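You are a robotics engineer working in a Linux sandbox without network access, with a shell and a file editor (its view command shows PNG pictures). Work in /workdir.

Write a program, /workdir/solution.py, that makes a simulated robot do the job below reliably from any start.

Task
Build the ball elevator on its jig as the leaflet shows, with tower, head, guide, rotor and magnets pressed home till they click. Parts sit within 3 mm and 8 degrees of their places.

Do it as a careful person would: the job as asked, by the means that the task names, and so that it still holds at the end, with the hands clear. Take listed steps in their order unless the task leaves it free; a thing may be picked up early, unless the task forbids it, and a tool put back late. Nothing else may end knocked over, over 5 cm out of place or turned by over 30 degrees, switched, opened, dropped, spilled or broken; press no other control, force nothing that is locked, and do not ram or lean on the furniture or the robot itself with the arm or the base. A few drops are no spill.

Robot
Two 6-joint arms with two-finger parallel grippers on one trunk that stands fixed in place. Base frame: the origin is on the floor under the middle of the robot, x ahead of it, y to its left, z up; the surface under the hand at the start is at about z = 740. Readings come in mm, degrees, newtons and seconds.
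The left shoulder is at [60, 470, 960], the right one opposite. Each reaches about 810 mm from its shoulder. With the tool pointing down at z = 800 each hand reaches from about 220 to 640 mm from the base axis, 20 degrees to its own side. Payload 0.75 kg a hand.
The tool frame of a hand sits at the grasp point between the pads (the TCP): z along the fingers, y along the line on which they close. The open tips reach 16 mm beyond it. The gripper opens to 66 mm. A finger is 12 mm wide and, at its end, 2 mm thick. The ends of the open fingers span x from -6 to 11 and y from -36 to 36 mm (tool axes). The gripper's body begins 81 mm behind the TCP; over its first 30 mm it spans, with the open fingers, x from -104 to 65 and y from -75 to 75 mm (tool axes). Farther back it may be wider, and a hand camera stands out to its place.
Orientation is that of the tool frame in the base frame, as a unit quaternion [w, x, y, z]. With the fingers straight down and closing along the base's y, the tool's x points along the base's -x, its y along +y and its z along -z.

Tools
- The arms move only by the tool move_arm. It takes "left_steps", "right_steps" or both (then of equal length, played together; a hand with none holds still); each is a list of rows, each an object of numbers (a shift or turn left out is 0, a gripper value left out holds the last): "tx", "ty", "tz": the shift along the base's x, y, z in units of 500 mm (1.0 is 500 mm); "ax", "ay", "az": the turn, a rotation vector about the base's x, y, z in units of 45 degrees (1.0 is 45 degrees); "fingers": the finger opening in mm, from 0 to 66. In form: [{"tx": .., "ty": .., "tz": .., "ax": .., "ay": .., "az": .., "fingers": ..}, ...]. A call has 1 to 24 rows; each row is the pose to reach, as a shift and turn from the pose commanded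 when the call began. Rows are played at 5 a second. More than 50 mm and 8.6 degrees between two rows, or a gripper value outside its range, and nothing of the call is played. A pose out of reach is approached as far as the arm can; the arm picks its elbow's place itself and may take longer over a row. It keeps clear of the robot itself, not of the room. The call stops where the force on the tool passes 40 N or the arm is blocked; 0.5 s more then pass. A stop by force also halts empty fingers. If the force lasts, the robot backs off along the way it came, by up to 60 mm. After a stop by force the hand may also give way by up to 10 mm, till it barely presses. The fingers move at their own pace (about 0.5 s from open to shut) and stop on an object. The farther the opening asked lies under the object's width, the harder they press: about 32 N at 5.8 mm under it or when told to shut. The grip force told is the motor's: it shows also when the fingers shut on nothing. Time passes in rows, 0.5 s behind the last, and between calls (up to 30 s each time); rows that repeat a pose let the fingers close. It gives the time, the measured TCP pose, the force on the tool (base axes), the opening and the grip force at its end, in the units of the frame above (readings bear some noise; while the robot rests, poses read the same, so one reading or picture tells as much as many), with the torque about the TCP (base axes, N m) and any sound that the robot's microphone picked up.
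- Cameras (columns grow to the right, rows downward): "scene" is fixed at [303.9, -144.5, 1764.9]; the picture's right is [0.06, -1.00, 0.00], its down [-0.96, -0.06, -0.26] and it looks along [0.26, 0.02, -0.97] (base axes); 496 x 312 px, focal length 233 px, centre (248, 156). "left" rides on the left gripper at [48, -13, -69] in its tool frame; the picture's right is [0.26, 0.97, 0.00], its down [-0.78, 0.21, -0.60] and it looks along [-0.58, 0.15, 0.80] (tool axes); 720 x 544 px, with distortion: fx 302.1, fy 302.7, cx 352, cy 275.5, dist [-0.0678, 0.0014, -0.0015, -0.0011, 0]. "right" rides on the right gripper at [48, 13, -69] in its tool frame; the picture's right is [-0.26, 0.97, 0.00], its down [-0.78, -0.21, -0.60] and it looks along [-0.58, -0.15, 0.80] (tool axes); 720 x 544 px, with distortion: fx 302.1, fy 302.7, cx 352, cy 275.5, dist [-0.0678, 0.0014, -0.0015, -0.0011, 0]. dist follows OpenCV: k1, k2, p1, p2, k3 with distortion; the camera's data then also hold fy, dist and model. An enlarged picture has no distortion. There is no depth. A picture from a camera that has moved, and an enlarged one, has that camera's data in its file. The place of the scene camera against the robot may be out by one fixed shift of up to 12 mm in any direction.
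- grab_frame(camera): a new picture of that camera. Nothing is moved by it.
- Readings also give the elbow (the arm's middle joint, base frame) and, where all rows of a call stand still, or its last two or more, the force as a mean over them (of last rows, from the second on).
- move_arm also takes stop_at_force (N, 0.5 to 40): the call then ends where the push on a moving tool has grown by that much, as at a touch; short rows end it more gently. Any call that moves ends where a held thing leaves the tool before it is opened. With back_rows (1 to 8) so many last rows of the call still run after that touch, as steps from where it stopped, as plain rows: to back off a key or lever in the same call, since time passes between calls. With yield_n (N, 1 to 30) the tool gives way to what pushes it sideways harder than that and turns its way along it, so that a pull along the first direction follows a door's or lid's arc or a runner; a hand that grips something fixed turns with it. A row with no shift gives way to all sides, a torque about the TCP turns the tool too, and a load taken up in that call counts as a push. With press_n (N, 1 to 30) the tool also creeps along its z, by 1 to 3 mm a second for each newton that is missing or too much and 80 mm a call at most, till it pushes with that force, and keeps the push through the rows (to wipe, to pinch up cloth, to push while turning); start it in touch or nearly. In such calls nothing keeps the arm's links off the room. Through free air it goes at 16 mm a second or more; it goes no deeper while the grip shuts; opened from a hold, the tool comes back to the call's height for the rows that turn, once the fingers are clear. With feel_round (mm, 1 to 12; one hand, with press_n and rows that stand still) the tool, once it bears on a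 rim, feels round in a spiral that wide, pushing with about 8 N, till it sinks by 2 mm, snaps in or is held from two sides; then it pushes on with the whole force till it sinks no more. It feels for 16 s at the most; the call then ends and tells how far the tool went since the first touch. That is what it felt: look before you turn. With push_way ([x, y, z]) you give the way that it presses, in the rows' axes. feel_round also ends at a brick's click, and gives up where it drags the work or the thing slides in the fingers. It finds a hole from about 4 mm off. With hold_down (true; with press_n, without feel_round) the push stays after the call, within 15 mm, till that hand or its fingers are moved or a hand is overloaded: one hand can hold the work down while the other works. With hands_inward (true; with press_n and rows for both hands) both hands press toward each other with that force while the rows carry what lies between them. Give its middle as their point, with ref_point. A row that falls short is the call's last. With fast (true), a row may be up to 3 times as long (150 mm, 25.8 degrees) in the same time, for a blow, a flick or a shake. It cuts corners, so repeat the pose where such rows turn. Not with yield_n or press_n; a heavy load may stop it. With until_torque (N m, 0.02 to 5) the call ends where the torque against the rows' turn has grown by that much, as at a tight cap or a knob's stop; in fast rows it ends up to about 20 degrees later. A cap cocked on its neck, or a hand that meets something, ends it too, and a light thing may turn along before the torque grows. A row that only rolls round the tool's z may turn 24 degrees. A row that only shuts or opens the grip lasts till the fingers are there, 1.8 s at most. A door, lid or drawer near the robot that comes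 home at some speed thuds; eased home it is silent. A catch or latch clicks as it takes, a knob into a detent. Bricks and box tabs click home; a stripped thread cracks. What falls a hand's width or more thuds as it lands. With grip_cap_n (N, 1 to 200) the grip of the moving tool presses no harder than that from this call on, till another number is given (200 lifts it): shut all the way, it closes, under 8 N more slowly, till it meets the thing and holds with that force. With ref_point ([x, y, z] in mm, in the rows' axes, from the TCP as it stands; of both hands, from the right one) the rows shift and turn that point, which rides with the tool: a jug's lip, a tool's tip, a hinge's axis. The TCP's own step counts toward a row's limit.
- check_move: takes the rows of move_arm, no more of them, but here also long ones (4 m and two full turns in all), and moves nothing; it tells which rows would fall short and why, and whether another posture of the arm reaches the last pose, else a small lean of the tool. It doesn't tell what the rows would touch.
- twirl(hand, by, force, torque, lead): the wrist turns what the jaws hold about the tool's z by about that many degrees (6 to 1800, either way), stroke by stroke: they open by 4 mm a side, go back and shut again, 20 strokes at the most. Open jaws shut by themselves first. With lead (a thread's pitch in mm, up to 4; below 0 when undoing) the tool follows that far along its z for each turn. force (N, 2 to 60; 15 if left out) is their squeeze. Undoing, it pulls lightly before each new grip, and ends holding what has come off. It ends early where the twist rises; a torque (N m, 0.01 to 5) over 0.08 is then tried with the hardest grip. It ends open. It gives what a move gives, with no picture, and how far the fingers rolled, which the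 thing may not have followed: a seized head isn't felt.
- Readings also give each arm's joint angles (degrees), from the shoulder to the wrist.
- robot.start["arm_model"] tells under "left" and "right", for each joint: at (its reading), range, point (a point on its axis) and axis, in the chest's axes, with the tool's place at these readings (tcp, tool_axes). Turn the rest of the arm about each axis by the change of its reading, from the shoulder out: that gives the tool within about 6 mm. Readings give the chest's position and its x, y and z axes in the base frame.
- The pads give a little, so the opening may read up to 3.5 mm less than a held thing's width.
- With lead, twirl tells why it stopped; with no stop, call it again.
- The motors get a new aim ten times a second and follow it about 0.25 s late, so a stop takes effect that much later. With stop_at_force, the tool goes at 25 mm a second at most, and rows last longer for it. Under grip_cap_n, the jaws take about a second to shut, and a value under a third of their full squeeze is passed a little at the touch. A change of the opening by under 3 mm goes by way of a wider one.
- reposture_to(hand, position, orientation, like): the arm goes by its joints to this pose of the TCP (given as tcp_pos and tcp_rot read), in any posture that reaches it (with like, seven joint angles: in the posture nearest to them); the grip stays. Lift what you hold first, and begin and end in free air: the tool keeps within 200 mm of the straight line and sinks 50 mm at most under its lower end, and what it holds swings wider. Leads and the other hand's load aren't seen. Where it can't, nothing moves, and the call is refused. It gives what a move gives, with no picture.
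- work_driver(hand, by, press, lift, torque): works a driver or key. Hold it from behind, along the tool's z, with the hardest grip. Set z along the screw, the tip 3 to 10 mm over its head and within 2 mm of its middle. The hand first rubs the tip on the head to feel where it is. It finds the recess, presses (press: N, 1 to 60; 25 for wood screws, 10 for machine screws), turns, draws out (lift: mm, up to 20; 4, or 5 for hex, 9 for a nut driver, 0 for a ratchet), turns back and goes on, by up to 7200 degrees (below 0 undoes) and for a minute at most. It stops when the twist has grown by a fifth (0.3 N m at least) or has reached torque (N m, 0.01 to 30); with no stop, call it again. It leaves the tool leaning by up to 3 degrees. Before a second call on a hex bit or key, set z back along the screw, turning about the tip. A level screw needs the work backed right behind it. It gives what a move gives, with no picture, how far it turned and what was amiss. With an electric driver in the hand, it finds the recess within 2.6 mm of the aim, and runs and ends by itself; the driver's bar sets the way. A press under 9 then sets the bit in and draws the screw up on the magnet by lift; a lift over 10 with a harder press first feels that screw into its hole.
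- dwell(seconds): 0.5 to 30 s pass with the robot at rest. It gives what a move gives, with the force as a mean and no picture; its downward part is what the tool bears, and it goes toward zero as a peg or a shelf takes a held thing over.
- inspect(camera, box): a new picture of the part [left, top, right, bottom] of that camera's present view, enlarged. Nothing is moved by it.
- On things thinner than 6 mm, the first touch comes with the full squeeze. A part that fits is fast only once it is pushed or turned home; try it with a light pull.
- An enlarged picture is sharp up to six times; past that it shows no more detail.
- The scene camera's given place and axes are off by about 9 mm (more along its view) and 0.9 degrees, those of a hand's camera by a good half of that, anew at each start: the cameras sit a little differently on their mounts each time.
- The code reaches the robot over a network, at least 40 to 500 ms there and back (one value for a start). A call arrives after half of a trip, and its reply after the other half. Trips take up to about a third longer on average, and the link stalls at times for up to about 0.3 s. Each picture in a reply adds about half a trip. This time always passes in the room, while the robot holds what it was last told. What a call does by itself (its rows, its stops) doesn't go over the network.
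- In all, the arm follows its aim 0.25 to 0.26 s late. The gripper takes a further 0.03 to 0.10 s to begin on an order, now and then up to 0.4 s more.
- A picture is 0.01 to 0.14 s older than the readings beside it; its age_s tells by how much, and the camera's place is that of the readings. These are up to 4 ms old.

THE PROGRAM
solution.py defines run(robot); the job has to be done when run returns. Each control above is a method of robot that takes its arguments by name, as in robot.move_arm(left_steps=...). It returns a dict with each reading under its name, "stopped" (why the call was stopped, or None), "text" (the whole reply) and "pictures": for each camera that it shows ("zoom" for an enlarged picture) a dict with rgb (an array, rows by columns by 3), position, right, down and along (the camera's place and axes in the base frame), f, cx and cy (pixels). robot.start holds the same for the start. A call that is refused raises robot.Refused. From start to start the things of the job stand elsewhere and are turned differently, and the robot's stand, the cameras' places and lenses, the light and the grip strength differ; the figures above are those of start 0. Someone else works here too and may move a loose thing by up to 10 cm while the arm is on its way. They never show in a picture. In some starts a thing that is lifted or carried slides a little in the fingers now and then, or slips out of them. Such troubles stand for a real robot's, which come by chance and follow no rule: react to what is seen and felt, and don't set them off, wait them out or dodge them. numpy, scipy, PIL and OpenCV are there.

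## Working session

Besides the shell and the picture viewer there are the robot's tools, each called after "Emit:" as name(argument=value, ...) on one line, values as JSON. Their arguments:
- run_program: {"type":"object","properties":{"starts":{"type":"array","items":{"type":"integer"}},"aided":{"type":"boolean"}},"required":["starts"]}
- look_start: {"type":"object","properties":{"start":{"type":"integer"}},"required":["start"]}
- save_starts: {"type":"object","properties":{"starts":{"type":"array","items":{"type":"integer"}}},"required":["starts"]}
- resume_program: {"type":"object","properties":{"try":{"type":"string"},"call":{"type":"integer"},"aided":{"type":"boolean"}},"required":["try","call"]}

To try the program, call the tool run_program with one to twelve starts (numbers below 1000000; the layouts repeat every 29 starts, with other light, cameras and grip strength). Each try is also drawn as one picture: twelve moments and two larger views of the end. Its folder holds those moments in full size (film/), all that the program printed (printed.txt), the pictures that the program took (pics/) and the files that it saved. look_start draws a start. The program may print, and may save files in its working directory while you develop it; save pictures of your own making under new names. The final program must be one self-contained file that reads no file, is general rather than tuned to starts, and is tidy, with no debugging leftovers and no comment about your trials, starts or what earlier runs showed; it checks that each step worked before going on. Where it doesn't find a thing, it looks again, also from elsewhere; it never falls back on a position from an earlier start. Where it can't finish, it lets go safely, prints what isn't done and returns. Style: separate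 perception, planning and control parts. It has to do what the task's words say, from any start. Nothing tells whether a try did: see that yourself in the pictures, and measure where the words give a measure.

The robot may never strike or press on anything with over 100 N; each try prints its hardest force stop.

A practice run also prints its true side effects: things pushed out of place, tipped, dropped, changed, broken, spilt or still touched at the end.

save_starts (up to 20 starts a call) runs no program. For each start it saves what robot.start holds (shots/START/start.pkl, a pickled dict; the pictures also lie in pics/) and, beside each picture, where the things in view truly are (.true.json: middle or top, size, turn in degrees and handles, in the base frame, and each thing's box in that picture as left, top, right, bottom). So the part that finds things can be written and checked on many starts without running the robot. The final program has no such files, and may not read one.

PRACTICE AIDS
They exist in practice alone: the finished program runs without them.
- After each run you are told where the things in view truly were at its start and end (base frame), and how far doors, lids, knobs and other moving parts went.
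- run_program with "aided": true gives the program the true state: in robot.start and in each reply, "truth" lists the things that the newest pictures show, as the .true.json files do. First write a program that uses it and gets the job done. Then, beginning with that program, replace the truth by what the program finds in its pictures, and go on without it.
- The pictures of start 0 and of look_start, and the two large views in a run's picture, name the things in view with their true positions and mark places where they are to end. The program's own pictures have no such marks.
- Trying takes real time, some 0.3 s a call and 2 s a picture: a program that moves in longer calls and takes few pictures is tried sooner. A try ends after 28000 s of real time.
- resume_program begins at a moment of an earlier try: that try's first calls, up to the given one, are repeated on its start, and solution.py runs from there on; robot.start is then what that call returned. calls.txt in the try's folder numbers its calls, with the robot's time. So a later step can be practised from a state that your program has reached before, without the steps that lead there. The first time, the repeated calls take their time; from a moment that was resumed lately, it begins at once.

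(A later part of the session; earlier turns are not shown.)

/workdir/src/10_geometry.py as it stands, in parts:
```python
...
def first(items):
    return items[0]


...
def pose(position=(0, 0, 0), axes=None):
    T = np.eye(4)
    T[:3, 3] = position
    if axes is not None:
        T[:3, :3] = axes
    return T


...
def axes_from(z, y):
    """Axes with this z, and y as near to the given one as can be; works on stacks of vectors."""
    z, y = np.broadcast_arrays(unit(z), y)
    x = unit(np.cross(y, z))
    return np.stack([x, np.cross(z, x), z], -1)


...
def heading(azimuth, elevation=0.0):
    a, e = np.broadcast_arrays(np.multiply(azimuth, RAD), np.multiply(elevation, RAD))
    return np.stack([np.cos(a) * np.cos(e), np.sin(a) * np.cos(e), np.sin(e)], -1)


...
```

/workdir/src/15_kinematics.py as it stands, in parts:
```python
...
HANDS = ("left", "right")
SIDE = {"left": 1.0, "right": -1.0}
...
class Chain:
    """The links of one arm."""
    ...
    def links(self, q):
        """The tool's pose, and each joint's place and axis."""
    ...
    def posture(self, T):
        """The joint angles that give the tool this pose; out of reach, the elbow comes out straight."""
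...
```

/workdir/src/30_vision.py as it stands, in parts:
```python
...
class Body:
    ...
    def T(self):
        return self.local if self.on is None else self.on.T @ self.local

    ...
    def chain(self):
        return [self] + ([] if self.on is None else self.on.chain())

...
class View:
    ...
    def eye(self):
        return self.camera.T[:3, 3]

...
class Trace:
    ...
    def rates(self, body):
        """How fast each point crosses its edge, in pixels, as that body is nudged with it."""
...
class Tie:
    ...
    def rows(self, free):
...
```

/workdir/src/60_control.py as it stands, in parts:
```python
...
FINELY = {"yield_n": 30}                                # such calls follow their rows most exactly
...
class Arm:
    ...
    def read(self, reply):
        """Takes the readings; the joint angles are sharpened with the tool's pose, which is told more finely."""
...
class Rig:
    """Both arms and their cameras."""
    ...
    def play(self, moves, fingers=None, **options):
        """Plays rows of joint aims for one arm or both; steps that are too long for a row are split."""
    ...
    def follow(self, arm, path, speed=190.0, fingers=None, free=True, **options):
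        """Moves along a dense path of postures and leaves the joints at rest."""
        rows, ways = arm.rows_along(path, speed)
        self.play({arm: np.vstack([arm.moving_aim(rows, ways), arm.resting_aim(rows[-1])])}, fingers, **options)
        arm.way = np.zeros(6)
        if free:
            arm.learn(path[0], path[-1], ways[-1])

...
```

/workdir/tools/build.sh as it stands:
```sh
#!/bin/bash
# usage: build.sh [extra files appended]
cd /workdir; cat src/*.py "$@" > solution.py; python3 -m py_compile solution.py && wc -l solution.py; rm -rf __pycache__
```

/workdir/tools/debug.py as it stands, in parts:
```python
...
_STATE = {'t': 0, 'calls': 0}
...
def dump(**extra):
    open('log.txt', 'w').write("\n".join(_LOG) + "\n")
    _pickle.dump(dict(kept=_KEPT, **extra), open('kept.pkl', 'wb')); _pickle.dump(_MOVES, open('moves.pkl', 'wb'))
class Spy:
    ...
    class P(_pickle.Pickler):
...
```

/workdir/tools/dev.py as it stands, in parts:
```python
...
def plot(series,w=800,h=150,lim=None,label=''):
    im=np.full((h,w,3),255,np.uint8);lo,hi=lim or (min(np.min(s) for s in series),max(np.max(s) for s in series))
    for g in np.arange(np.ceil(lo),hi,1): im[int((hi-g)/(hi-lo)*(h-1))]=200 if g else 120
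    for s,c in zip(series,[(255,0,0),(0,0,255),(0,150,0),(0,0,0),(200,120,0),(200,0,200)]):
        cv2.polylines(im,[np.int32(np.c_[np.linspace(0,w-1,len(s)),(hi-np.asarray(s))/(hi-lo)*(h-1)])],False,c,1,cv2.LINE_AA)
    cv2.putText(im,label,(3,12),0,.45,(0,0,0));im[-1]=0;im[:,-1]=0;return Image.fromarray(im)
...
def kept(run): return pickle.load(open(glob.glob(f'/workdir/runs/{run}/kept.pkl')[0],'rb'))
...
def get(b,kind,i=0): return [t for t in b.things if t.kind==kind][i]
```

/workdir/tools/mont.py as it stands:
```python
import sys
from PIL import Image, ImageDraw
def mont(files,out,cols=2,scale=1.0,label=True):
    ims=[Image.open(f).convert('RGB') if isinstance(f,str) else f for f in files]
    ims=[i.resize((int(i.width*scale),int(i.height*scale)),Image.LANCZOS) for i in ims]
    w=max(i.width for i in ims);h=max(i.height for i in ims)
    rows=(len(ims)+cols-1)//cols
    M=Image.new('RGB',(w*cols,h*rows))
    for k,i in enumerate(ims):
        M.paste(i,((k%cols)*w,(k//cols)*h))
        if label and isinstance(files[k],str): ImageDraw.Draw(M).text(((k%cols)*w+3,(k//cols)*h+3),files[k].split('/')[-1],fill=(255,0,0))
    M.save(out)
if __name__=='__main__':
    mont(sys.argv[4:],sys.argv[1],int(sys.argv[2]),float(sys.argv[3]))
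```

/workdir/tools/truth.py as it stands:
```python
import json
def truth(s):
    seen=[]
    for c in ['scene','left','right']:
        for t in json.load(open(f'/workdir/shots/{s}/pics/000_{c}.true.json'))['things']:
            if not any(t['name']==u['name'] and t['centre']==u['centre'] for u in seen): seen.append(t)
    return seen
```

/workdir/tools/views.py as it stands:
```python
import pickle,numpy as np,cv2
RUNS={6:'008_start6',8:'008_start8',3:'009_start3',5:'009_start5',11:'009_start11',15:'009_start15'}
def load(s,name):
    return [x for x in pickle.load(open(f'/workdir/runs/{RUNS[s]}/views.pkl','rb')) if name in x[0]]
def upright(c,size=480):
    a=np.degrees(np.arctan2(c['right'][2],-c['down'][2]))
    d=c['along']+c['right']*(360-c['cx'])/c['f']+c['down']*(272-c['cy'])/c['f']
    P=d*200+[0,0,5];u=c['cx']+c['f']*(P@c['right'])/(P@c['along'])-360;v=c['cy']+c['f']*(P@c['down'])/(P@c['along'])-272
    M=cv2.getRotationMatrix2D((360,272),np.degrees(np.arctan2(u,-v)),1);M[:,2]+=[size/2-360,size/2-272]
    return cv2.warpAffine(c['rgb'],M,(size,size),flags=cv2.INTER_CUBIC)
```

Emit:
run_program(starts=[5])

```text
start 5: the program ran to its end; ended at 212 s after 190 calls; force stops 0; side effects: none; picture: runs/036_start5/film.png
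truly, at the start (base frame, mm): elevator jig middle [460.0, 10.0, 747.0], turned -81.0 degrees; elevator foot middle [308.0, 31.0, 747.0], turned 117.0 degrees; motor cover middle [351.0, -56.0, 745.0], turned 175.0 degrees; gear motor middle [437.0, -237.0, 752.0], turned -30.0 degrees; elevator tower middle [232.0, -324.0, 776.0], turned -78.0 degrees; chute head middle [524.0, -263.0, 772.0], turned 40.0 degrees; curved ball guide middle [368.0, 367.0, 755.0], turned 26.0 degrees; three-armed rotor middle [328.0, 192.0, 755.0], turned -104.0 degrees; rod magnet middle [520.0, 500.0, 747.0], turned 29.0 degrees; rod magnet middle [591.0, 193.0, 747.0], turned 94.0 degrees; rod magnet middle [554.0, 422.0, 747.0], turned 113.0 degrees; rotor parts tray middle [351.0, 239.0, 746.0], turned -97.0 degrees; elevator parts tray middle [385.0, -240.0, 749.0], turned -90.0 degrees; ball elevator leaflet middle [754.0, -60.0, 873.0], turned -94.0 degrees
truly, at the end (base frame, mm): elevator jig middle [460.0, 10.0, 747.0], turned -81.0 degrees; elevator foot middle [308.0, 31.0, 747.0], turned 117.0 degrees; motor cover middle [351.0, -56.0, 745.0], turned 175.0 degrees; elevator tower middle [232.0, -324.0, 776.0], turned -78.0 degrees; chute head middle [524.0, -263.0, 772.0], turned 40.0 degrees; curved ball guide middle [368.0, 367.0, 755.0], turned 26.0 degrees; three-armed rotor middle [328.0, 192.0, 755.0], turned -104.0 degrees; rod magnet middle [591.0, 193.0, 747.0], turned 94.0 degrees; rod magnet middle [554.0, 422.0, 747.0], turned 113.0 degrees; elevator parts tray middle [385.0, -240.0, 749.0], turned -90.0 degrees; rotor parts tray middle [351.0, 239.0, 746.0], turned -97.0 degrees; ball elevator leaflet middle [754.0, -60.0, 873.0], turned -94.0 degrees
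```

```bash
cd /workdir && export OMP_NUM_THREADS=1 && cat > tmp/f1.py <<'E'
exec(open('/workdir/tools/dev.py').read())
run=sys.argv[1];hand=sys.argv[2]
M=pickle.load(open(f'runs/{run}/moves.pkl','rb'));ch=kept(run)['chains']
class A(Arm):
    def __init__(s,h): s.hand=h;s.chain=Chain(h,ch[h])
a=A(hand);prev=None;rows=[]
for c,tag,k,r in M:
    a.read(r);T,pl,ax=a.chain.links(a.reading)
    tau=np.cross(ax,T[:3,3]-pl)@np.array(r[hand+'_contact_force'])/1000+ax@r[hand+'_torque']
    if prev is not None: rows.append((tag,a.reading-prev[0],T[:3,3]-prev[1],-tau))
    prev=(a.reading,T[:3,3])
import itertools
for key,g in itertools.groupby(rows,lambda r:r[0][:2]):
    g=list(g)
    if key[0]=='g': continue
    if isinstance(key[1],int):
        j=key[1];print(key,' '.join('%3d'%(100*r[1][j]) for r in g),'| tau',' '.join('%.2f'%r[3][j] for r in g[::3]),'| others',(100*np.abs([r[1] for r in g[1:]]).max(0)).round().astype(int))
    else:
        print(key)
        for i,n in enumerate('xyz'): print('    ',n,' '.join('%4.1f'%r[2][i] for r in g))
        for j in (1,2,4): print('    q%d'%j,' '.join('%4d'%(100*r[1][j]) for r in g))
E
python3 tmp/f1.py 036_start5 left
```

```text
('down', 0) 102  12   0  14   1  12   0   1   9   0 | tau 0.52 0.28 0.16 0.13 | others [15  3  5 11  4 20]
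('down', 1) 164   2   9   0  13  22  10   1   3  -1 | tau 0.75 0.55 0.01 0.80 | others [ 1 23  6  1 37  0]
('down', 2)  95   8   6  12  29   4   2   8   1   1 | tau 1.23 0.79 1.21 0.14 | others [ 1  3 29  1 11  0]
('down', 3)  59  -3  51   0   0   0   0   0   0   0 | tau 0.22 -0.00 0.23 0.25 | others [ 3  4  4 51  7 40]
('down', 4)  78   1   3   2   3   1   1   7  32   0 | tau 0.14 0.30 0.37 -0.10 | others [ 2  2  7  1 33  0]
('down', 5)  79   0   0  40   0   0   9   0   9   0 | tau 0.05 0.00 0.02 0.05 | others [ 1  3  4 11  3 40]
('down', 'zero')
     x  0.0  0.0 -0.0 -0.0  0.0
     y  0.0  0.0 -0.0  0.0  0.0
     z  0.0  0.0 -0.0 -0.1  0.0
    q1    0    0    0    1    0
    q2    0    0    0    0    0
    q4    0    0    0    0    0
('down', 'z')
     x -4.8 -0.1 -0.1 -0.3 -0.1 -0.1  0.4 -0.1 -0.2 -0.1  0.0  0.1 -0.2 -0.4
     y  5.0  0.2 -0.0  0.4  0.0  0.1 -0.7  0.1  0.2  0.0 -0.1  0.2  0.1 -0.1
     z -23.3 -0.4  0.2 -1.2 -0.2 -0.2 -0.3 -0.2 -0.5 -0.2 -0.4 -0.4 -0.3 -0.3
    q1  247    5   -2   13    0    0    6    1    2    0    3    4    2    0
    q2  100    0    0    3    4    5   -6    1    6    4    0    0    2    5
    q4  -93    1    1    0   -3   -6  -13    0   -6   -3   -6   -2    0   -3
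('down', 'x')
     x  4.0  0.7  0.3  0.1  0.4  0.2  0.5  0.2  0.4  0.2  0.3  0.3  0.6  0.3
     y  6.2 -0.0 -0.2 -0.1 -0.3 -0.1  0.1 -0.1  0.2 -0.1  0.4 -0.1 -0.3 -0.1
     z -18.0  0.8  0.1  0.0 -0.5  0.0  0.0  0.1 -0.3  0.1 -0.2  0.1 -0.1  0.0
    q1  287    1    2    2   20    0    1    1    6    1    6    2    5    4
    q2  -86  -21   -7   -5  -24   -2   -3   -5   -3   -5   -4   -8  -10   -8
    q4   13   22    0    4   13   -2   -3    2   -1    2    5    3   -2    3
('level', 0) 105   3   8   9  13   1   0   7   8  12 | tau 0.08 0.82 0.51 0.57 | others [13  3  5 32  2 10]
('level', 1) 181   4   7   7  -1   6   0  22   3  11 | tau 1.05 0.68 0.89 1.09 | others [ 4 23  4 20 19 10]
('level', 2)  67  13   5   6   5   7   4  19   3   5 | tau 1.24 0.27 0.96 0.73 | others [ 4  3 20 10  9 30]
('level', 3) 140  -1   0   0   0   0  -1   0   0   0 | tau 0.17 0.11 0.09 0.01 | others [ 2  3  5  2  2 10]
('level', 4) 100   0   0   0   0   8   0   0   0   2 | tau 0.02 -0.15 0.05 -0.14 | others [1 3 1 0 8 0]
('level', 5)  50   0   0   0  30   0   0   0   0  49 | tau 0.07 0.06 0.08 -0.02 | others [ 2  3  4 10  2 50]
('level', 'zero')
     x -0.0  0.0  0.0 -0.0  0.0
     y  0.0  0.1  0.1  0.0  0.1
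     z -0.1 -0.1 -0.0 -0.1 -0.0
    q1    0    0    0    0    0
    q2    0    1    0    0    0
    q4    0   -1    0    0    0
('level', 'z')
     x -0.1  0.2  0.3  0.2  0.2  0.1 -0.1  0.1  0.2  0.1  0.1  0.3  0.1  0.1
     y -2.0 -0.1 -0.2 -0.5 -0.1 -0.0  0.2 -0.1  0.1 -0.1  0.0 -0.1 -0.1 -0.1
     z -17.5 -0.1  0.2 -0.3  0.1  0.0 -1.1  0.1 -1.1  0.1 -1.1 -0.0  0.1  0.0
    q1  259    6    2   12    0    4   13    2   16    0   17    5    0    4
    q2  -46   -7   -8   -6   -3   -3    0   -2   -5   -2   -3   -7   -2   -3
    q4   69    1    0    8    0    8    2    8    1    0    6    2    0    7
('level', 'x')
     x  3.8  0.7  0.2  0.5  0.4  0.6  0.2  0.5  0.7  0.2  0.4  0.3  0.2  0.4
     y  2.1 -0.4 -0.1  0.2  0.2  0.1 -0.1  0.3 -0.8 -0.2  0.3 -0.1 -0.3 -0.1
     z -18.7 -0.7  0.1  0.1  0.0  0.2  0.0  0.1  0.2  0.1 -0.6  0.2  0.3 -0.0
    q1  264   14    2    2    1    0    1   -1    6    1   10    1    0    2
    q2 -111  -19   -4   -5   -3   -6   -3   -4  -18   -5   -7   -7   -6   -8
    q4  -17  -11    2   -1   -1   -8    0   -9   -9   -1    0    0    0   -7
```

```bash
cd /workdir && cat > exp/f2.py <<'E'
def run(robot):
    robot = Spy(robot); rig = Rig(robot); arms = list(rig.arms.values())
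    R = np.eye(6)[5]
    pats = dict(roll1=([1.5 * R, 0], FINELY), roll4=([4 * R, 0, 0], FINELY), plain=([0, 0], {}), plainroll=([2 * R, 0], {}), stop=([0, 0], dict(stop_at_force=40)), one=([0], FINELY), six=([0] * 6, FINELY))
    def step(tag, d, pat):
        _STATE['tag'] = tag
        rig.play({a: [a.aim + d + o for o in pats[pat][0]] for a in arms}, **pats[pat][1])
    try:
        for a, way, z in zip(arms, (-Z, None), (900, 930)):
            w = -Z if way is not None else heading(-SIDE[a.hand] * 10, -10)
            q = a.limb.posture(pose((400 if way is not None else 520, SIDE[a.hand] * 190, z), axes_from(w, Y)))
            _STATE['tag'] = 'go'; rig.follow(a, np.linspace(a.q, q, 20))
        for n, pat in enumerate(pats):
            for j in (4, 3, 0):
                e = np.eye(6)[j] * (-1) ** n
                step((pat, j, 'pre'), e * 1.0, pat)
                for i in range(9): step((pat, j, i), e * 0.1, pat)
    except Exception: print(_tb.format_exc()[-600:])
    dump(chains={a.hand: a.chain.shoulder for a in arms})
E
tools/build.sh tools/debug.py exp/f2.py
```

```text
2944 solution.py
```

Emit:
resume_program(try="036_start5", call=0)

```text
refused: call: 1 to 190 in that try
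```

```bash
cd /workdir && export OMP_NUM_THREADS=1; r=$(ls runs | tail -1); echo $r; python3 tmp/f1.py $r left; python3 tmp/f1.py $r right
```

```text
036_start5
('down', 0) 102  12   0  14   1  12   0   1   9   0 | tau 0.52 0.28 0.16 0.13 | others [15  3  5 11  4 20]
('down', 1) 164   2   9   0  13  22  10   1   3  -1 | tau 0.75 0.55 0.01 0.80 | others [ 1 23  6  1 37  0]
('down', 2)  95   8   6  12  29   4   2   8   1   1 | tau 1.23 0.79 1.21 0.14 | others [ 1  3 29  1 11  0]
('down', 3)  59  -3  51   0   0   0   0   0   0   0 | tau 0.22 -0.00 0.23 0.25 | others [ 3  4  4 51  7 40]
('down', 4)  78   1   3   2   3   1   1   7  32   0 | tau 0.14 0.30 0.37 -0.10 | others [ 2  2  7  1 33  0]
('down', 5)  79   0   0  40   0   0   9   0   9   0 | tau 0.05 0.00 0.02 0.05 | others [ 1  3  4 11  3 40]
('down', 'zero')
     x  0.0  0.0 -0.0 -0.0  0.0
     y  0.0  0.0 -0.0  0.0  0.0
     z  0.0  0.0 -0.0 -0.1  0.0
    q1    0    0    0    1    0
    q2    0    0    0    0    0
    q4    0    0    0    0    0
('down', 'z')
     x -4.8 -0.1 -0.1 -0.3 -0.1 -0.1  0.4 -0.1 -0.2 -0.1  0.0  0.1 -0.2 -0.4
     y  5.0  0.2 -0.0  0.4  0.0  0.1 -0.7  0.1  0.2  0.0 -0.1  0.2  0.1 -0.1
     z -23.3 -0.4  0.2 -1.2 -0.2 -0.2 -0.3 -0.2 -0.5 -0.2 -0.4 -0.4 -0.3 -0.3
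    q1  247    5   -2   13    0    0    6    1    2    0    3    4    2    0
    q2  100    0    0    3    4    5   -6    1    6    4    0    0    2    5
    q4  -93    1    1    0   -3   -6  -13    0   -6   -3   -6   -2    0   -3
('down', 'x')
     x  4.0  0.7  0.3  0.1  0.4  0.2  0.5  0.2  0.4  0.2  0.3  0.3  0.6  0.3
     y  6.2 -0.0 -0.2 -0.1 -0.3 -0.1  0.1 -0.1  0.2 -0.1  0.4 -0.1 -0.3 -0.1
     z -18.0  0.8  0.1  0.0 -0.5  0.0  0.0  0.1 -0.3  0.1 -0.2  0.1 -0.1  0.0
    q1  287    1    2    2   20    0    1    1    6    1    6    2    5    4
    q2  -86  -21   -7   -5  -24   -2   -3   -5   -3   -5   -4   -8  -10   -8
    q4   13   22    0    4   13   -2   -3    2   -1    2    5    3   -2    3
('level', 0) 105   3   8   9  13   1   0   7   8  12 | tau 0.08 0.82 0.51 0.57 | others [13  3  5 32  2 10]
('level', 1) 181   4   7   7  -1   6   0  22   3  11 | tau 1.05 0.68 0.89 1.09 | others [ 4 23  4 20 19 10]
('level', 2)  67  13   5   6   5   7   4  19   3   5 | tau 1.24 0.27 0.96 0.73 | others [ 4  3 20 10  9 30]
('level', 3) 140  -1   0   0   0   0  -1   0   0   0 | tau 0.17 0.11 0.09 0.01 | others [ 2  3  5  2  2 10]
('level', 4) 100   0   0   0   0   8   0   0   0   2 | tau 0.02 -0.15 0.05 -0.14 | others [1 3 1 0 8 0]
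('level', 5)  50   0   0   0  30   0   0   0   0  49 | tau 0.07 0.06 0.08 -0.02 | others [ 2  3  4 10  2 50]
('level', 'zero')
     x -0.0  0.0  0.0 -0.0  0.0
     y  0.0  0.1  0.1  0.0  0.1
     z -0.1 -0.1 -0.0 -0.1 -0.0
    q1    0    0    0    0    0
    q2    0    1    0    0    0
    q4    0   -1    0    0    0
('level', 'z')
     x -0.1  0.2  0.3  0.2  0.2  0.1 -0.1  0.1  0.2  0.1  0.1  0.3  0.1  0.1
     y -2.0 -0.1 -0.2 -0.5 -0.1 -0.0  0.2 -0.1  0.1 -0.1  0.0 -0.1 -0.1 -0.1
     z -17.5 -0.1  0.2 -0.3  0.1  0.0 -1.1  0.1 -1.1  0.1 -1.1 -0.0  0.1  0.0
    q1  259    6    2   12    0    4   13    2   16    0   17    5    0    4
    q2  -46   -7   -8   -6   -3   -3    0   -2   -5   -2   -3   -7   -2   -3
    q4   69    1    0    8    0    8    2    8    1    0    6    2    0    7
('level', 'x')
     x  3.8  0.7  0.2  0.5  0.4  0.6  0.2  0.5  0.7  0.2  0.4  0.3  0.2  0.4
     y  2.1 -0.4 -0.1  0.2  0.2  0.1 -0.1  0.3 -0.8 -0.2  0.3 -0.1 -0.3 -0.1
     z -18.7 -0.7  0.1  0.1  0.0  0.2  0.0  0.1  0.2  0.1 -0.6  0.2  0.3 -0.0
    q1  264   14    2    2    1    0    1   -1    6    1   10    1    0    2
    q2 -111  -19   -4   -5   -3   -6   -3   -4  -18   -5   -7   -7   -6   -8
    q4  -17  -11    2   -1   -1   -8    0   -9   -9   -1    0    0    0   -7
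('down', 0) 107   2   0   0   1  13   1  16   0   2 | tau 0.11 -0.10 0.11 -0.02 | others [17  2  5 12  8 39]
('down', 1) 124  24   1   3   0   4   2   0   0  22 | tau 0.20 0.61 0.99 0.34 | others [ 3 25 14  3 17  0]
('down', 2)  78   5   3   4  23   5   2  31   1   0 | tau 0.82 0.45 0.79 0.56 | others [ 2  3 32  1  8  0]
('down', 3)  89   0   0  28   3   0   0   0  30   8 | tau 0.02 -0.04 -0.06 0.04 | others [ 7  7  2 31  2 10]
('down', 4) 101   1   0   0   0  77  -1   0   3  -1 | tau -0.22 0.13 -0.53 -0.21 | others [ 3  4  4 10 77  0]
('down', 5) 130   0   0   0   0   0  30   0   0   0 | tau -0.00 0.01 -0.01 -0.01 | others [ 4  3  5  2  6 30]
('down', 'zero')
     x -0.1 -0.0 -0.1 -0.0 -0.1
     y -0.1 -0.1  0.0 -0.1 -0.0
     z -0.1 -0.1 -0.1 -0.1 -0.1
    q1   -1    0    0   -1    0
    q2    5    0    0    4    0
    q4   -5    0    0   -3    0
('down', 'z')
     x -5.0 -0.4 -0.1 -0.1  0.3 -0.1 -0.2  0.2 -0.0  0.0 -0.1 -0.1 -0.1 -0.1
     y -4.3  0.0 -0.1 -0.2 -0.1 -0.2 -0.1  0.1 -0.1  0.2 -0.1 -0.1 -0.2  0.0
     z -21.1 -1.0 -0.3 -0.2 -0.2 -0.3 -1.2 -0.6 -0.2 -0.6 -0.2 -0.3 -0.4 -0.3
    q1  226   10    4   -2    0    0   15    6    2    7    1    0    5    1
    q2   89    4    0    9    2    5    0    2    0    0    1    5    0    4
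    q4  -73   -6    1   -8   -8   -3   -2  -15    0   -8    0   -3    2   -7
('down', 'x')
     x  3.8  0.4  0.2  0.4  1.1  0.2  0.2  0.4  0.3  0.2  0.3  0.3  0.2  0.5
     y -5.8  0.3  0.0 -0.1 -0.1  0.1  0.1 -0.3 -0.1  0.0  0.1  0.1  0.1 -0.1
     z -16.8 -0.3 -0.2  0.0  0.1  0.1  0.0 -0.1  0.0  0.0 -0.1  0.0  0.0  0.2
    q1  276   11    5    0   13    3    0    4    0    2    5    4    2    5
    q2  -93  -14   -5   -2  -26   -9   -2   -5   -1   -5   -7   -8   -5  -12
    q4   28    5    0   -2   15    8   -1    5   -1    2    2    3    1   10
('level', 0) 116   1   3   7  11  12  -1  -1   7   7 | tau -0.01 0.30 -0.58 0.16 | others [13  3  3 40  9 40]
('level', 1) 166   2   8   1  -1   2  15   1  13   6 | tau 1.18 1.18 0.78 0.71 | others [ 6 16  5 50  9 10]
('level', 2)  77   3  28   3   0   4   5   3   1   3 | tau 1.10 1.19 1.08 0.67 | others [ 3  7 28 11  2 40]
('level', 3)  98   0  50   0   0   0   0   0   0   0 | tau 0.30 -0.04 0.01 0.08 | others [ 1  4  7 51  3  9]
('level', 4)  79   7   0   0   0   0   0   2   0  71 | tau -0.34 0.07 -0.08 -0.35 | others [ 1  4  2 21 71 10]
('level', 5) 129   0   0   0   0  19   0   0   0   0 | tau -0.04 -0.05 0.01 -0.00 | others [ 1  4  2 10 10 20]
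('level', 'zero')
     x -0.0  0.0  0.0 -0.0 -0.0
     y -0.0  0.0 -0.1  0.2 -0.0
     z -0.1 -0.0 -0.1  0.0 -0.1
    q1    0    2    0    0    0
    q2    0   -1    0   -1    0
    q4    0    2    0    0    0
('level', 'z')
     x  0.7  0.1  0.2  0.2  0.1  0.1 -0.0  0.1  0.1  0.1  0.1  0.0  0.1  0.2
     y  0.8  0.2  0.2  0.2  0.1  0.1  0.0  0.1  0.1  0.1  0.1  0.2  0.1  0.1
     z -17.4  0.1 -1.0  0.1 -0.0  0.0 -1.2  0.1  0.0 -1.1  0.1  0.0  0.0 -0.0
    q1  256    4   17    5    6    1   16    4    1   16    1    4    1    4
    q2  -63   -2  -10   -6   -3   -2   -1   -4   -2   -5   -4   -3   -2   -5
    q4   61    7    1    8   10    0    1    8    0    0    0    7    0    2
('level', 'x')
     x  4.0  0.6  0.2  0.7  0.2  0.1  0.2  0.9  0.2  1.0  0.2  0.3  0.2  0.1
     y -1.5 -0.1  0.1 -0.5  0.1  0.3  0.1 -0.6  0.2  0.3  0.1  0.2  0.0  0.1
     z -19.5  0.3  0.0 -0.4  0.1 -0.2 -0.0  0.0  0.1  0.6  0.1 -0.0 -0.1 -0.1
    q1  272   -1    1    6    1    1    4    4   -1    1    2    4    0    2
    q2  -98   -8   -3   -9   -5   -5   -5   -9   -4  -19   -5   -7   -3   -3
    q4  -30   -9    0   -8    0  -11    2   -1   -9  -11    0    1  -10   -1
```

Emit:
run_program(starts=[5])

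```text
start 5: the program ran to its end; ended at 248 s after 212 calls; force stops 0; side effects: none; picture: runs/037_start5/film.png
truly, at the start (base frame, mm): elevator jig middle [460.0, 10.0, 747.0], turned -81.0 degrees; elevator foot middle [308.0, 31.0, 747.0], turned 117.0 degrees; motor cover middle [351.0, -56.0, 745.0], turned 175.0 degrees; gear motor middle [437.0, -237.0, 752.0], turned -30.0 degrees; elevator tower middle [232.0, -324.0, 776.0], turned -78.0 degrees; chute head middle [524.0, -263.0, 772.0], turned 40.0 degrees; curved ball guide middle [368.0, 367.0, 755.0], turned 26.0 degrees; three-armed rotor middle [328.0, 192.0, 755.0], turned -104.0 degrees; rod magnet middle [520.0, 500.0, 747.0], turned 29.0 degrees; rod magnet middle [591.0, 193.0, 747.0], turned 94.0 degrees; rod magnet middle [554.0, 422.0, 747.0], turned 113.0 degrees; rotor parts tray middle [351.0, 239.0, 746.0], turned -97.0 degrees; elevator parts tray middle [385.0, -240.0, 749.0], turned -90.0 degrees; ball elevator leaflet middle [754.0, -60.0, 873.0], turned -94.0 degrees
truly, at the end (base frame, mm): elevator jig middle [460.0, 10.0, 747.0], turned -81.0 degrees; elevator foot middle [308.0, 31.0, 747.0], turned 117.0 degrees; motor cover middle [351.0, -56.0, 745.0], turned 175.0 degrees; elevator tower middle [232.0, -324.0, 776.0], turned -78.0 degrees; chute head middle [524.0, -263.0, 772.0], turned 40.0 degrees; curved ball guide middle [368.0, 367.0, 755.0], turned 26.0 degrees; three-armed rotor middle [328.0, 192.0, 755.0], turned -104.0 degrees; rod magnet middle [591.0, 193.0, 747.0], turned 94.0 degrees; rod magnet middle [554.0, 422.0, 747.0], turned 113.0 degrees; rotor parts tray middle [351.0, 239.0, 746.0], turned -97.0 degrees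; elevator parts tray middle [385.0, -240.0, 749.0], turned -90.0 degrees; ball elevator leaflet middle [754.0, -60.0, 873.0], turned -94.0 degrees
```

```bash
cd /workdir && export OMP_NUM_THREADS=1; paste <(python3 tmp/f1.py 037_start5 left | sed 's/| tau.*| others//' | awk '{printf "%-90s\n",$0}') <(python3 tmp/f1.py 037_start5 right | sed 's/^([^)]*)//; s/| tau.*//')
```

```text
('roll1', 4)  67  19   9   1  11  16   2  30   0   9  [ 6  2  5 20 30 40]                 	  31  30  10   8   0   0  22   0  26   0 
('roll1', 3)  99  21  -9  28  -1  21   0  20   0   0  [ 3  2  3 29 18 30]                 	  90   0  20   0  30   9  -8 -10  48   0 
('roll1', 0)  89  14  11   4  19   0  17  16   3  13  [19  5  3 10 28 39]                 	  70  26  10  13  13  10  16   3   2  17 
('roll4', 4) -90 -10 -21 -17  -9 -11 -11 -15 -10 -21  [ 3  3  3 21 21 30]                 	 -78 -39  -3 -28   1  -1  -9   0 -29   0 
('roll4', 3) -89 -39   9 -32  10   0 -10 -28   0   0  [ 4  2  4 39 19 30]                 	 -109 -19 -11 -10   0  29 -49 -10  39 -80 
('roll4', 0) -80 -21   0 -23 -14   0 -15  -5 -10   0  [24  2  3 20 18 60]                 	 -96 -24   1 -13   1 -11 -13  -9 -15  -7 
('plain', 4)  54  13   0   6   1  58   0   3   0   7  [ 3  2  6  9 59  0]                 	  89   0  -1   0   0  60   0   0   0   0 
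('plain', 3)  70   0  29   0   0  29   0  10  37   0  [ 4  3  5 37 19 11]                 	 111  -2   0   0   0  62 -30  -1  60   0 
('plain', 0)  75  32   8  11  10   7   1   0   3   6  [33  4  6 30  7 51]                 	  81  18  12   3   1  20  15   9   1   6 
('plainroll', 4) -54 -15 -30 -28 -20 -23   0   6 -17 -17  [ 6  3  4 29 31 51]             	 -69 -40  -9   0 -19  18 -39   0  -9  -9 
('plainroll', 3) -99 -30   0 -19 -10  -9 -18   0 -19  -2  [ 3  3  5 31  8 40]             	 -89  10 -59  -9  19 -38   9 -30   9 -21 
('plainroll', 0) -67 -26  -4 -19  -8  -1 -27  -1  -8  -4  [27  2  7 11 36 40]             	 -90 -13  -6  -4  -5 -26  -1 -11 -15  -2 
('stop', 4)  32  51   0   1   1   0  35   0  -2   1  [ 6  3  5 31 52 20]                  	  60   0   0   0  49   0   0  59   0   0 
('stop', 3)  88  10   0  20   0   0   0  69   0   0  [ 1  2  5 70 32 20]                  	 100   8  -8   0  -1  50  -1  -8   0 -10 
('stop', 0)  71   9  23  17  10   8  15   1   0   0  [23  3  8 11 10 30]                  	  94  13  13  -1  18   8  25  -1   6   9 
('one', 4) -60   0 -21   2  -2  -6 -80   0   0   0  [ 3  4  7  1 80 10]                   	 -90 -19   0   0 -59   0   0 -11   0   0 
('one', 3) -69   0   0 -69   0   0   0   0   0   0  [ 1  1  1 70  1 20]                   	 -71   0   0 -57   0   9   0 -59   0   0 
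('one', 0) -73 -14 -10 -10 -10  -5  -8  -9 -10  -8  [14  6  5 10  3 10]                   	 -79 -27  -3 -16 -13  -6  -1 -10 -13 -17 
('six', 4)  53   2   0   1  67   3   0   0  -1   1  [ 4  2  8  9 67 10]                   	  61   9   0  30   9   0   1   0   0  58 
('six', 3)  61   8   0  -1  63   0   8   0   7   0  [ 4  6 11 64 22 20]                   	 111   0   0  -1  80 -11   0 -17   0   0 
('six', 0)  79  11   2  12  17   1  26   9   2   1  [27  3 12 12 39 39]                   	  94   0  20  15   0  12  11  12   3   3 
```

```bash
cd /workdir && export OMP_NUM_THREADS=1 && cat > tmp/f2.py <<'E'
exec(open('/workdir/tools/dev.py').read())
run='037_start5'
M=pickle.load(open(f'runs/{run}/moves.pkl','rb'));ch=kept(run)['chains']
print([k for k in M[-1][3]])
class A(Arm):
    def __init__(s,h): s.hand=h;s.chain=Chain(h,ch[h])
for hand,key in (('left',('six',4)),('right',('plain',4)),('left',('six',3))):
    a=A(hand);first=None
    print(hand,key)
    for c,tag,k,r in M:
        if tag[:2]!=key: continue
        a.read(r);T,pl,ax=a.chain.links(a.reading)
        if first is None: first=(a.reading,T[:3,3])
        print((100*(a.reading-first[0])).round().astype(int),(T[:3,3]-first[1]).round(1),r[hand+'_contact_force'],r.get(hand+'_mean force'),r[hand+'_torque'])
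E
python3 tmp/f2.py
```

```text
['stopped', 't', 'left_tcp_pos', 'left_tcp_rot', 'left_contact_force', 'left_mean force', 'left_torque', 'left_gripper_width', 'left_finger_force', 'left_joint angles', 'left_elbow', 'right_tcp_pos', 'right_tcp_rot', 'right_contact_force', 'right_mean force', 'right_torque', 'right_gripper_width', 'right_finger_force', 'right_joint angles', 'right_elbow', "left joints allow a turn about the tool's z of", "right joints allow a turn about the tool's z of", 'chest position', 'chest axes']
left ('six', 4)
[0 0 0 0 0 0] [0. 0. 0.] [1.9, -1.2, 0.6] [1.41, -1.65, 0.21] [-0.14, -0.21, -0.02]
[-1  0  4 -1  3  0] [-0.2  0.3 -0.2] [1.6, -1.3, -0.5] [1.03, -1.18, 0.01] [-0.08, -0.1, 0.0]
[-3 -2 12 -1  2  0] [-0.4  0.7 -0.4] [2.0, -1.3, -0.5] [0.9, -0.78, -0.03] [-0.08, -0.11, -0.04]
[-4 -2 14 -2  4  0] [-0.5  0.8 -0.5] [0.7, -1.5, 1.0] [0.68, -0.9, 0.2] [-0.07, -0.08, -0.01]
[ -6  -1  11   1  71 -10] [-2.1  2.3 -0.4] [-2.6, 1.5, -1.3] [-2.7, 1.63, -0.87] [-0.07, -0.14, -0.02]
[-7  0  6  1 74 -9] [-1.9  2.3 -0.3] [0.3, -0.5, 0.2] [-1.13, 0.85, -0.53] [0.0, -0.03, -0.01]
[-8  1  7  1 75 -9] [-1.9  2.4 -0.4] [-0.7, -0.5, 0.7] [0.34, -0.22, 0.33] [-0.01, -0.03, 0.02]
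[-12   1   8   9  75 -10] [-2.   2.4 -0.4] [0.9, 0.0, 0.8] [0.38, -0.59, 0.17] [0.02, 0.02, 0.01]
[-12  -1  15   9  74 -10] [-2.2  2.7 -0.6] [2.5, -1.1, 0.0] [2.13, -2.08, 0.47] [0.02, -0.03, 0.01]
[-11   0  18   0  76 -10] [-2.2  2.9 -0.8] [2.4, -1.9, 0.5] [1.67, -1.56, 0.38] [-0.06, -0.04, 0.0]
right ('plain', 4)
[0 0 0 0 0 0] [0. 0. 0.] [1.3, 0.8, 0.8] None [-0.01, 0.16, 0.04]
[-1  0  1  1  0  0] [ 0.  -0.1 -0. ] [1.2, 1.0, 0.0] None [-0.03, 0.17, 0.06]
[-14   4  -3  31  -1 -10] [ 0.8 -1.8 -0.6] [0.7, 0.9, -0.1] None [0.03, 0.04, 0.02]
[-13   4  -3  50  -1 -20] [ 0.8 -2.2 -0.8] [0.0, -0.7, -0.1] None [-0.01, 0.01, 0.02]
[-13   2  -3  50   0 -20] [ 0.8 -2.2 -0.6] [0.0, -0.5, -0.2] None [-0.01, 0.03, 0.04]
[-12   0  -3  30  60 -20] [ 1.2 -2.4  1.7] [0.0, 0.1, 0.0] None [-0.01, 0.22, 0.04]
[-12   0  -3  30  60 -20] [ 1.2 -2.4  1.7] [-0.3, 1.1, 0.3] None [0.03, 0.1, -0.02]
[-12  -1  -3  30  60 -20] [ 1.2 -2.4  1.8] [-0.3, -0.2, 0.1] None [-0.01, 0.07, 0.0]
[-12   0  -4  30  60 -20] [ 1.3 -2.4  1.8] [-0.6, 0.2, -0.7] None [0.04, 0.09, -0.04]
[-12  -1  -4  30  61 -20] [ 1.3 -2.4  1.9] [-0.5, -0.5, 0.2] None [0.0, 0.05, 0.0]
left ('six', 3)
[0 0 0 0 0 0] [0. 0. 0.] [0.2, 0.3, -0.3] [0.08, 0.25, -0.49] [-0.08, -0.15, -0.02]
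[-2  0 -2  9  9 10] [-0.2  0.   0.1] [-1.6, 1.2, -1.1] [-1.51, 1.64, -0.96] [-0.11, -0.16, -0.02]
[ 0 -1 -4  9  8 10] [-0.2 -0.2  0.3] [-1.2, 1.7, -0.7] [-1.39, 1.62, -0.66] [-0.12, -0.12, -0.05]
[ 4 -2 -5  8  8 10] [-0.4 -0.4  0.4] [-1.1, 1.1, -0.9] [-1.17, 1.42, -0.38] [-0.09, -0.09, -0.06]
[  2  -2 -12  71  30 -10] [-1.9 -1.7  0.8] [-2.0, 1.7, -1.4] [-2.82, 2.19, -0.56] [-0.06, -0.18, -0.05]
[  2  -4 -13  71  30 -10] [-1.8 -1.8  1. ] [-2.2, 2.4, -0.3] [-2.49, 1.67, -0.62] [-0.06, -0.14, 0.0]
[ -1   2 -24  80  41 -10] [-1.7 -1.9  1. ] [-2.6, 1.5, -1.0] [-2.21, 2.11, -0.9] [-0.11, -0.16, 0.01]
[  0   2 -25  80  40 -10] [-1.7 -2.   1.1] [-2.8, 1.3, -0.5] [-2.36, 2.03, -0.66] [-0.06, -0.14, 0.0]
[  4   3 -32  87  42  10] [-1.8 -2.6  1.3] [-2.1, 1.8, -0.3] [-2.4, 2.14, -0.64] [-0.12, -0.17, -0.02]
[  4   2 -32  87  42  10] [-1.8 -2.6  1.4] [-1.8, 1.3, 0.0] [-1.72, 1.51, -0.44] [-0.07, -0.13, -0.02]
```

```bash
cd /workdir && cat > exp/f3.py <<'E'
def run(robot):
    robot = Spy(robot); rig = Rig(robot); arms = list(rig.arms.values())
    back = -np.array([1.2, 3.5, -2, 1.5, -1.5, 1.5])
    def step(tag, d, **opt):
        _STATE['tag'] = tag
        rig.play({a: [a.aim + back, a.aim + back, a.aim + d, a.aim + d] for a in arms}, **opt)
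    try:
        for a, way, z in zip(arms, (-Z, None), (900, 930)):
            w = -Z if way is not None else heading(-SIDE[a.hand] * 10, -10)
            q = a.limb.posture(pose((400 if way is not None else 520, SIDE[a.hand] * 190, z), axes_from(w, Y)))
            _STATE['tag'] = 'go'; rig.follow(a, np.linspace(a.q, q, 20))
        for pat, opt, s in (('fine', FINELY, 1), ('plain', {}, -1)):
            for i in range(5): step((pat + 'rep', 4, i), np.zeros(6), **opt)
            for j in (4, 3):
                for i in range(22): step((pat, j, i), np.eye(6)[j] * 0.07 * s, **opt)
    except Exception: print(_tb.format_exc()[-600:])
    dump(chains={a.hand: a.chain.shoulder for a in arms})
E
tools/build.sh tools/debug.py exp/f3.py
```

```text
2942 solution.py
```

Emit:
resume_program(try="037_start5", call=1)

```text
start 5: the program crashed; ended at 2 s after 0 calls; force stops 0; side effects: none; picture: runs/038_start5/film.png
truly, at the start (base frame, mm): elevator jig middle [460.0, 10.0, 747.0], turned -81.0 degrees; elevator foot middle [308.0, 31.0, 747.0], turned 117.0 degrees; motor cover middle [351.0, -56.0, 745.0], turned 175.0 degrees; gear motor middle [437.0, -237.0, 752.0], turned -30.0 degrees; elevator tower middle [232.0, -324.0, 776.0], turned -78.0 degrees; chute head middle [524.0, -263.0, 772.0], turned 40.0 degrees; curved ball guide middle [368.0, 367.0, 755.0], turned 26.0 degrees; three-armed rotor middle [328.0, 192.0, 755.0], turned -104.0 degrees; rod magnet middle [520.0, 500.0, 747.0], turned 29.0 degrees; rod magnet middle [591.0, 193.0, 747.0], turned 94.0 degrees; rod magnet middle [554.0, 422.0, 747.0], turned 113.0 degrees; rotor parts tray middle [351.0, 239.0, 746.0], turned -97.0 degrees; elevator parts tray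 middle [385.0, -240.0, 749.0], turned -90.0 degrees; ball elevator leaflet middle [754.0, -60.0, 873.0], turned -94.0 degrees
truly, at the end (base frame, mm): elevator jig middle [460.0, 10.0, 747.0], turned -81.0 degrees; elevator foot middle [308.0, 31.0, 747.0], turned 117.0 degrees; motor cover middle [351.0, -56.0, 745.0], turned 175.0 degrees; gear motor middle [437.0, -237.0, 752.0], turned -30.0 degrees; elevator tower middle [232.0, -324.0, 776.0], turned -78.0 degrees; chute head middle [524.0, -263.0, 772.0], turned 40.0 degrees; curved ball guide middle [368.0, 367.0, 755.0], turned 26.0 degrees; three-armed rotor middle [328.0, 192.0, 755.0], turned -104.0 degrees; rod magnet middle [520.0, 500.0, 747.0], turned 29.0 degrees; rod magnet middle [591.0, 193.0, 747.0], turned 94.0 degrees; rod magnet middle [554.0, 422.0, 747.0], turned 113.0 degrees; rotor parts tray middle [351.0, 239.0, 746.0], turned -97.0 degrees; elevator parts tray middle [385.0, -240.0, 749.0], turned -90.0 degrees; ball elevator leaflet middle [754.0, -60.0, 873.0], turned -94.0 degrees
Traceback (most recent call last):
  File "solution.py", line 2927, in run
    robot = Spy(robot); rig = Rig(robot); arms = list(rig.arms.values())
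                              ~~~^^^^^^^
  File "solution.py", line 1992, in __init__
    self.robot, self.arms = robot, {hand: Arm(hand, robot.start) for hand in HANDS}
                                          ~~~^^^^^^^^^^^^^^^^^^^
  File "solution.py", line 1905, in __init__
    self.lens = {key: value for key, value in start["pictures"][hand].items() if key != "rgb"}
                                              ~~~~~~~~~~~~~~~~~^^^^^^
KeyError: 'left'
```

Emit:
run_program(starts=[5])

```text
start 5: the program ran to its end; ended at 147 s after 100 calls; force stops 0; side effects: none; picture: runs/039_start5/film.png
truly, at the start (base frame, mm): elevator jig middle [460.0, 10.0, 747.0], turned -81.0 degrees; elevator foot middle [308.0, 31.0, 747.0], turned 117.0 degrees; motor cover middle [351.0, -56.0, 745.0], turned 175.0 degrees; gear motor middle [437.0, -237.0, 752.0], turned -30.0 degrees; elevator tower middle [232.0, -324.0, 776.0], turned -78.0 degrees; chute head middle [524.0, -263.0, 772.0], turned 40.0 degrees; curved ball guide middle [368.0, 367.0, 755.0], turned 26.0 degrees; three-armed rotor middle [328.0, 192.0, 755.0], turned -104.0 degrees; rod magnet middle [520.0, 500.0, 747.0], turned 29.0 degrees; rod magnet middle [591.0, 193.0, 747.0], turned 94.0 degrees; rod magnet middle [554.0, 422.0, 747.0], turned 113.0 degrees; rotor parts tray middle [351.0, 239.0, 746.0], turned -97.0 degrees; elevator parts tray middle [385.0, -240.0, 749.0], turned -90.0 degrees; ball elevator leaflet middle [754.0, -60.0, 873.0], turned -94.0 degrees
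truly, at the end (base frame, mm): elevator jig middle [460.0, 10.0, 747.0], turned -81.0 degrees; elevator foot middle [308.0, 31.0, 747.0], turned 117.0 degrees; motor cover middle [351.0, -56.0, 745.0], turned 175.0 degrees; gear motor middle [437.0, -237.0, 752.0], turned -30.0 degrees; elevator tower middle [232.0, -324.0, 776.0], turned -78.0 degrees; chute head middle [524.0, -263.0, 772.0], turned 40.0 degrees; curved ball guide middle [368.0, 367.0, 755.0], turned 26.0 degrees; three-armed rotor middle [328.0, 192.0, 755.0], turned -104.0 degrees; rod magnet middle [591.0, 193.0, 747.0], turned 94.0 degrees; rod magnet middle [554.0, 422.0, 747.0], turned 113.0 degrees; rotor parts tray middle [351.0, 239.0, 746.0], turned -97.0 degrees; elevator parts tray middle [385.0, -240.0, 749.0], turned -90.0 degrees; ball elevator leaflet middle [754.0, -60.0, 873.0], turned -94.0 degrees
```

```bash
cd /workdir && export OMP_NUM_THREADS=1 && cat > tmp/f3.py <<'E'
exec(open('/workdir/tools/dev.py').read())
run=sys.argv[1]
M=pickle.load(open(f'runs/{run}/moves.pkl','rb'));ch=kept(run)['chains']
class A(Arm):
    def __init__(s,h): s.hand=h;s.chain=Chain(h,ch[h])
ims=[]
for pat in ('fine','plain'):
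  for hand in HANDS:
    a=A(hand);Q=[];P=[]
    for c,tag,k,r in M:
        if tag[0].startswith(pat): a.read(r);Q.append(a.reading);P.append(r[hand+'_tcp_pos'])
    Q=np.array(Q)-Q[1]
    ims.append(plot([Q[:,j]*2+0.3*j for j in range(6)],800,450,label=pat+hand+' grid .5deg r,b,g,k,or,mag'))
mont(ims,'tmp/a.png',2)
E
python3 tmp/f3.py 039_start5
```

```text
(no output)
```

View /workdir/tmp/a.png

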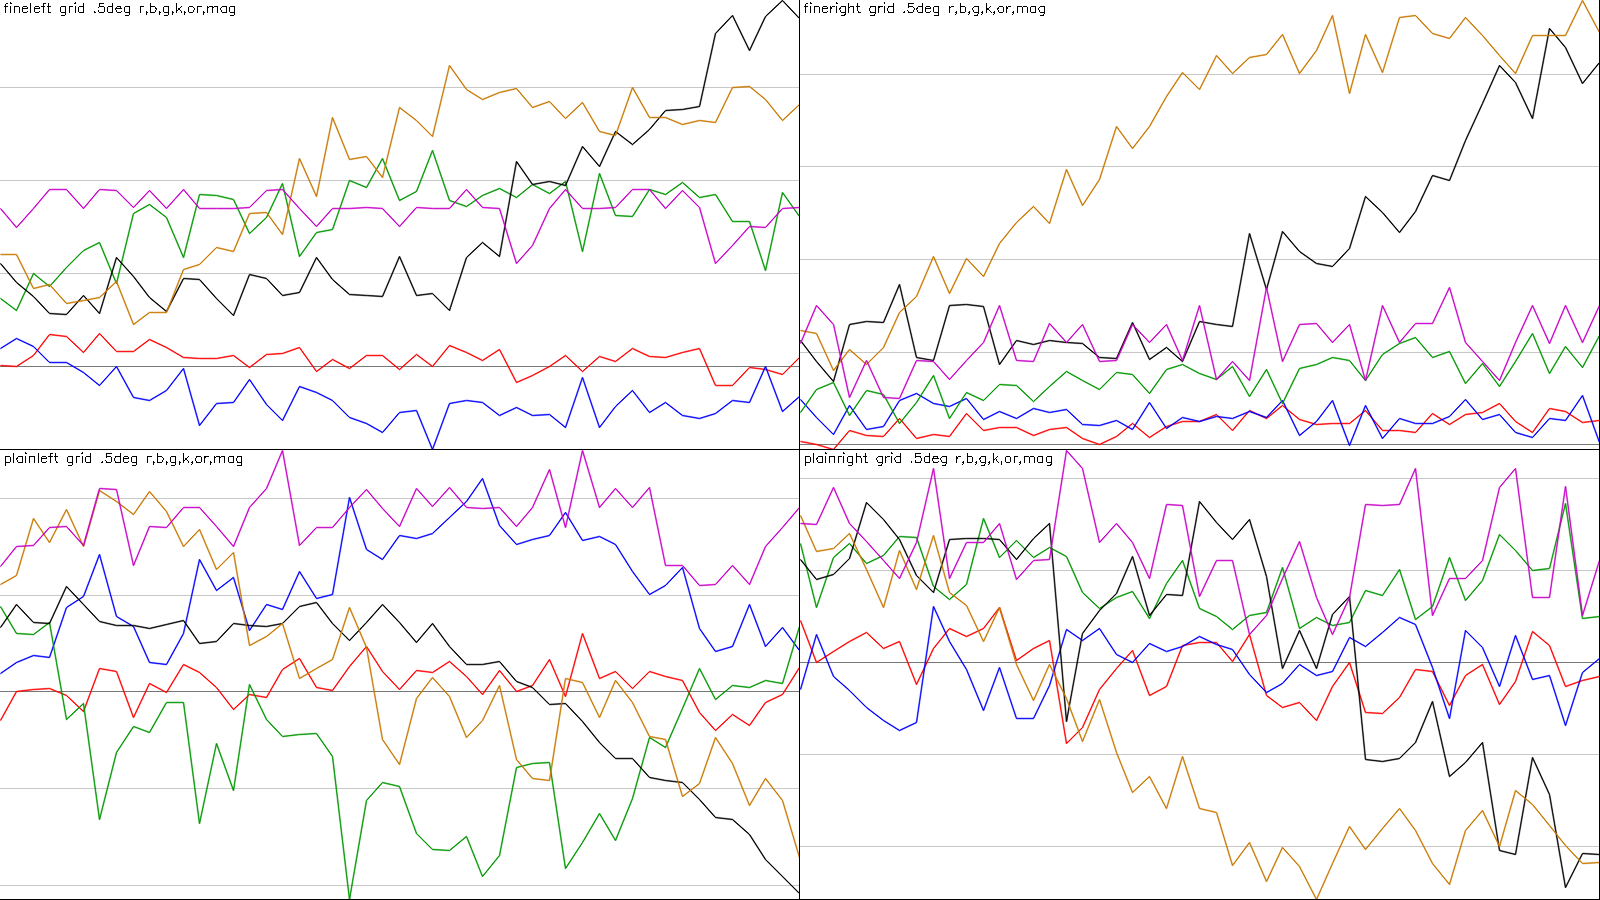

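```bash
cd /workdir && export OMP_NUM_THREADS=1 && cat > tmp/f4.py <<'E'
exec(open('/workdir/tools/dev.py').read())
run=sys.argv[1]
M=pickle.load(open(f'runs/{run}/moves.pkl','rb'));ch=kept(run)['chains']
class A(Arm):
    def __init__(s,h): s.hand=h;s.chain=Chain(h,ch[h])
for pat in ('fine','plain'):
  for hand in HANDS:
    a=A(hand);R=[]
    for j in (4,3):
        Q=[]
        for c,tag,k,r in M:
            if tag[:2]==(pat,j): a.read(r);Q.append(a.reading)
        Q=np.array(Q);t=np.arange(len(Q));R.append(Q-np.vander(t,2)@np.polyfit(t,Q,1))
    R=np.vstack(R);J=a.chain.rates(a.reading);E=R@J.T
    u,s,v=np.linalg.svd(E[:,3:]);u2,s2,v2=np.linalg.svd(E[:,:3])
    print(pat,hand,'q',R.std(0),'tool',E.std(0),'rot pca',s/len(E)**.5,v[0],'approach',J@[1.2,3.5,-2,1.5,-1.5,1.5],'pos pca',s2/len(E)**.5,v2[0],'lag1',np.array([np.corrcoef(E[1:,i],E[:-1,i])[0,1] for i in range(6)]))
E
python3 tmp/f4.py 039_start5
```

```text
fine left q [0.05 0.08 0.13 0.11 0.11 0.09] tool [0.35 0.39 0.25 0.1  0.09 0.07] rot pca [0.11 0.09 0.06] [ 0.86  0.31 -0.4 ] approach [ -1.41 -18.84  17.     1.04   0.88  -0.88] pos pca [0.49 0.26 0.19] [-0.63 -0.75 -0.18] lag1 [-0.1   0.07  0.03 -0.04  0.07 -0.08]
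fine right q [0.04 0.06 0.08 0.14 0.1  0.14] tool [0.31 0.28 0.23 0.07 0.08 0.13] rot pca [0.14 0.07 0.06] [-0.01  0.41  0.91] approach [26.37 12.27  5.32 -0.49  3.13  1.4 ] pos pca [0.31 0.28 0.22] [ 0.97 -0.14 -0.2 ] lag1 [-0.13  0.04 -0.43  0.05 -0.07 -0.21]
plain left q [0.09 0.14 0.22 0.05 0.19 0.15] tool [0.68 0.79 0.77 0.06 0.07 0.1 ] rot pca [0.1  0.07 0.05] [-0.17  0.31  0.93] approach [ -0.95 -18.93  17.1    1.08   0.88  -0.89] pos pca [0.82 0.75 0.67] [-0.27 -0.81  0.52] lag1 [0.02 0.33 0.19 0.39 0.35 0.27]
plain right q [0.15 0.16 0.14 0.25 0.14 0.25] tool [0.83 0.83 0.72 0.08 0.08 0.14] rot pca [0.14 0.08 0.08] [ 0.06 -0.15 -0.99] approach [26.15 12.61  5.86 -0.54  3.13  1.45] pos pca [0.94 0.82 0.59] [ 0.42 -0.72  0.55] lag1 [ 0.29  0.27  0.39 -0.14 -0.47 -0.43]
```

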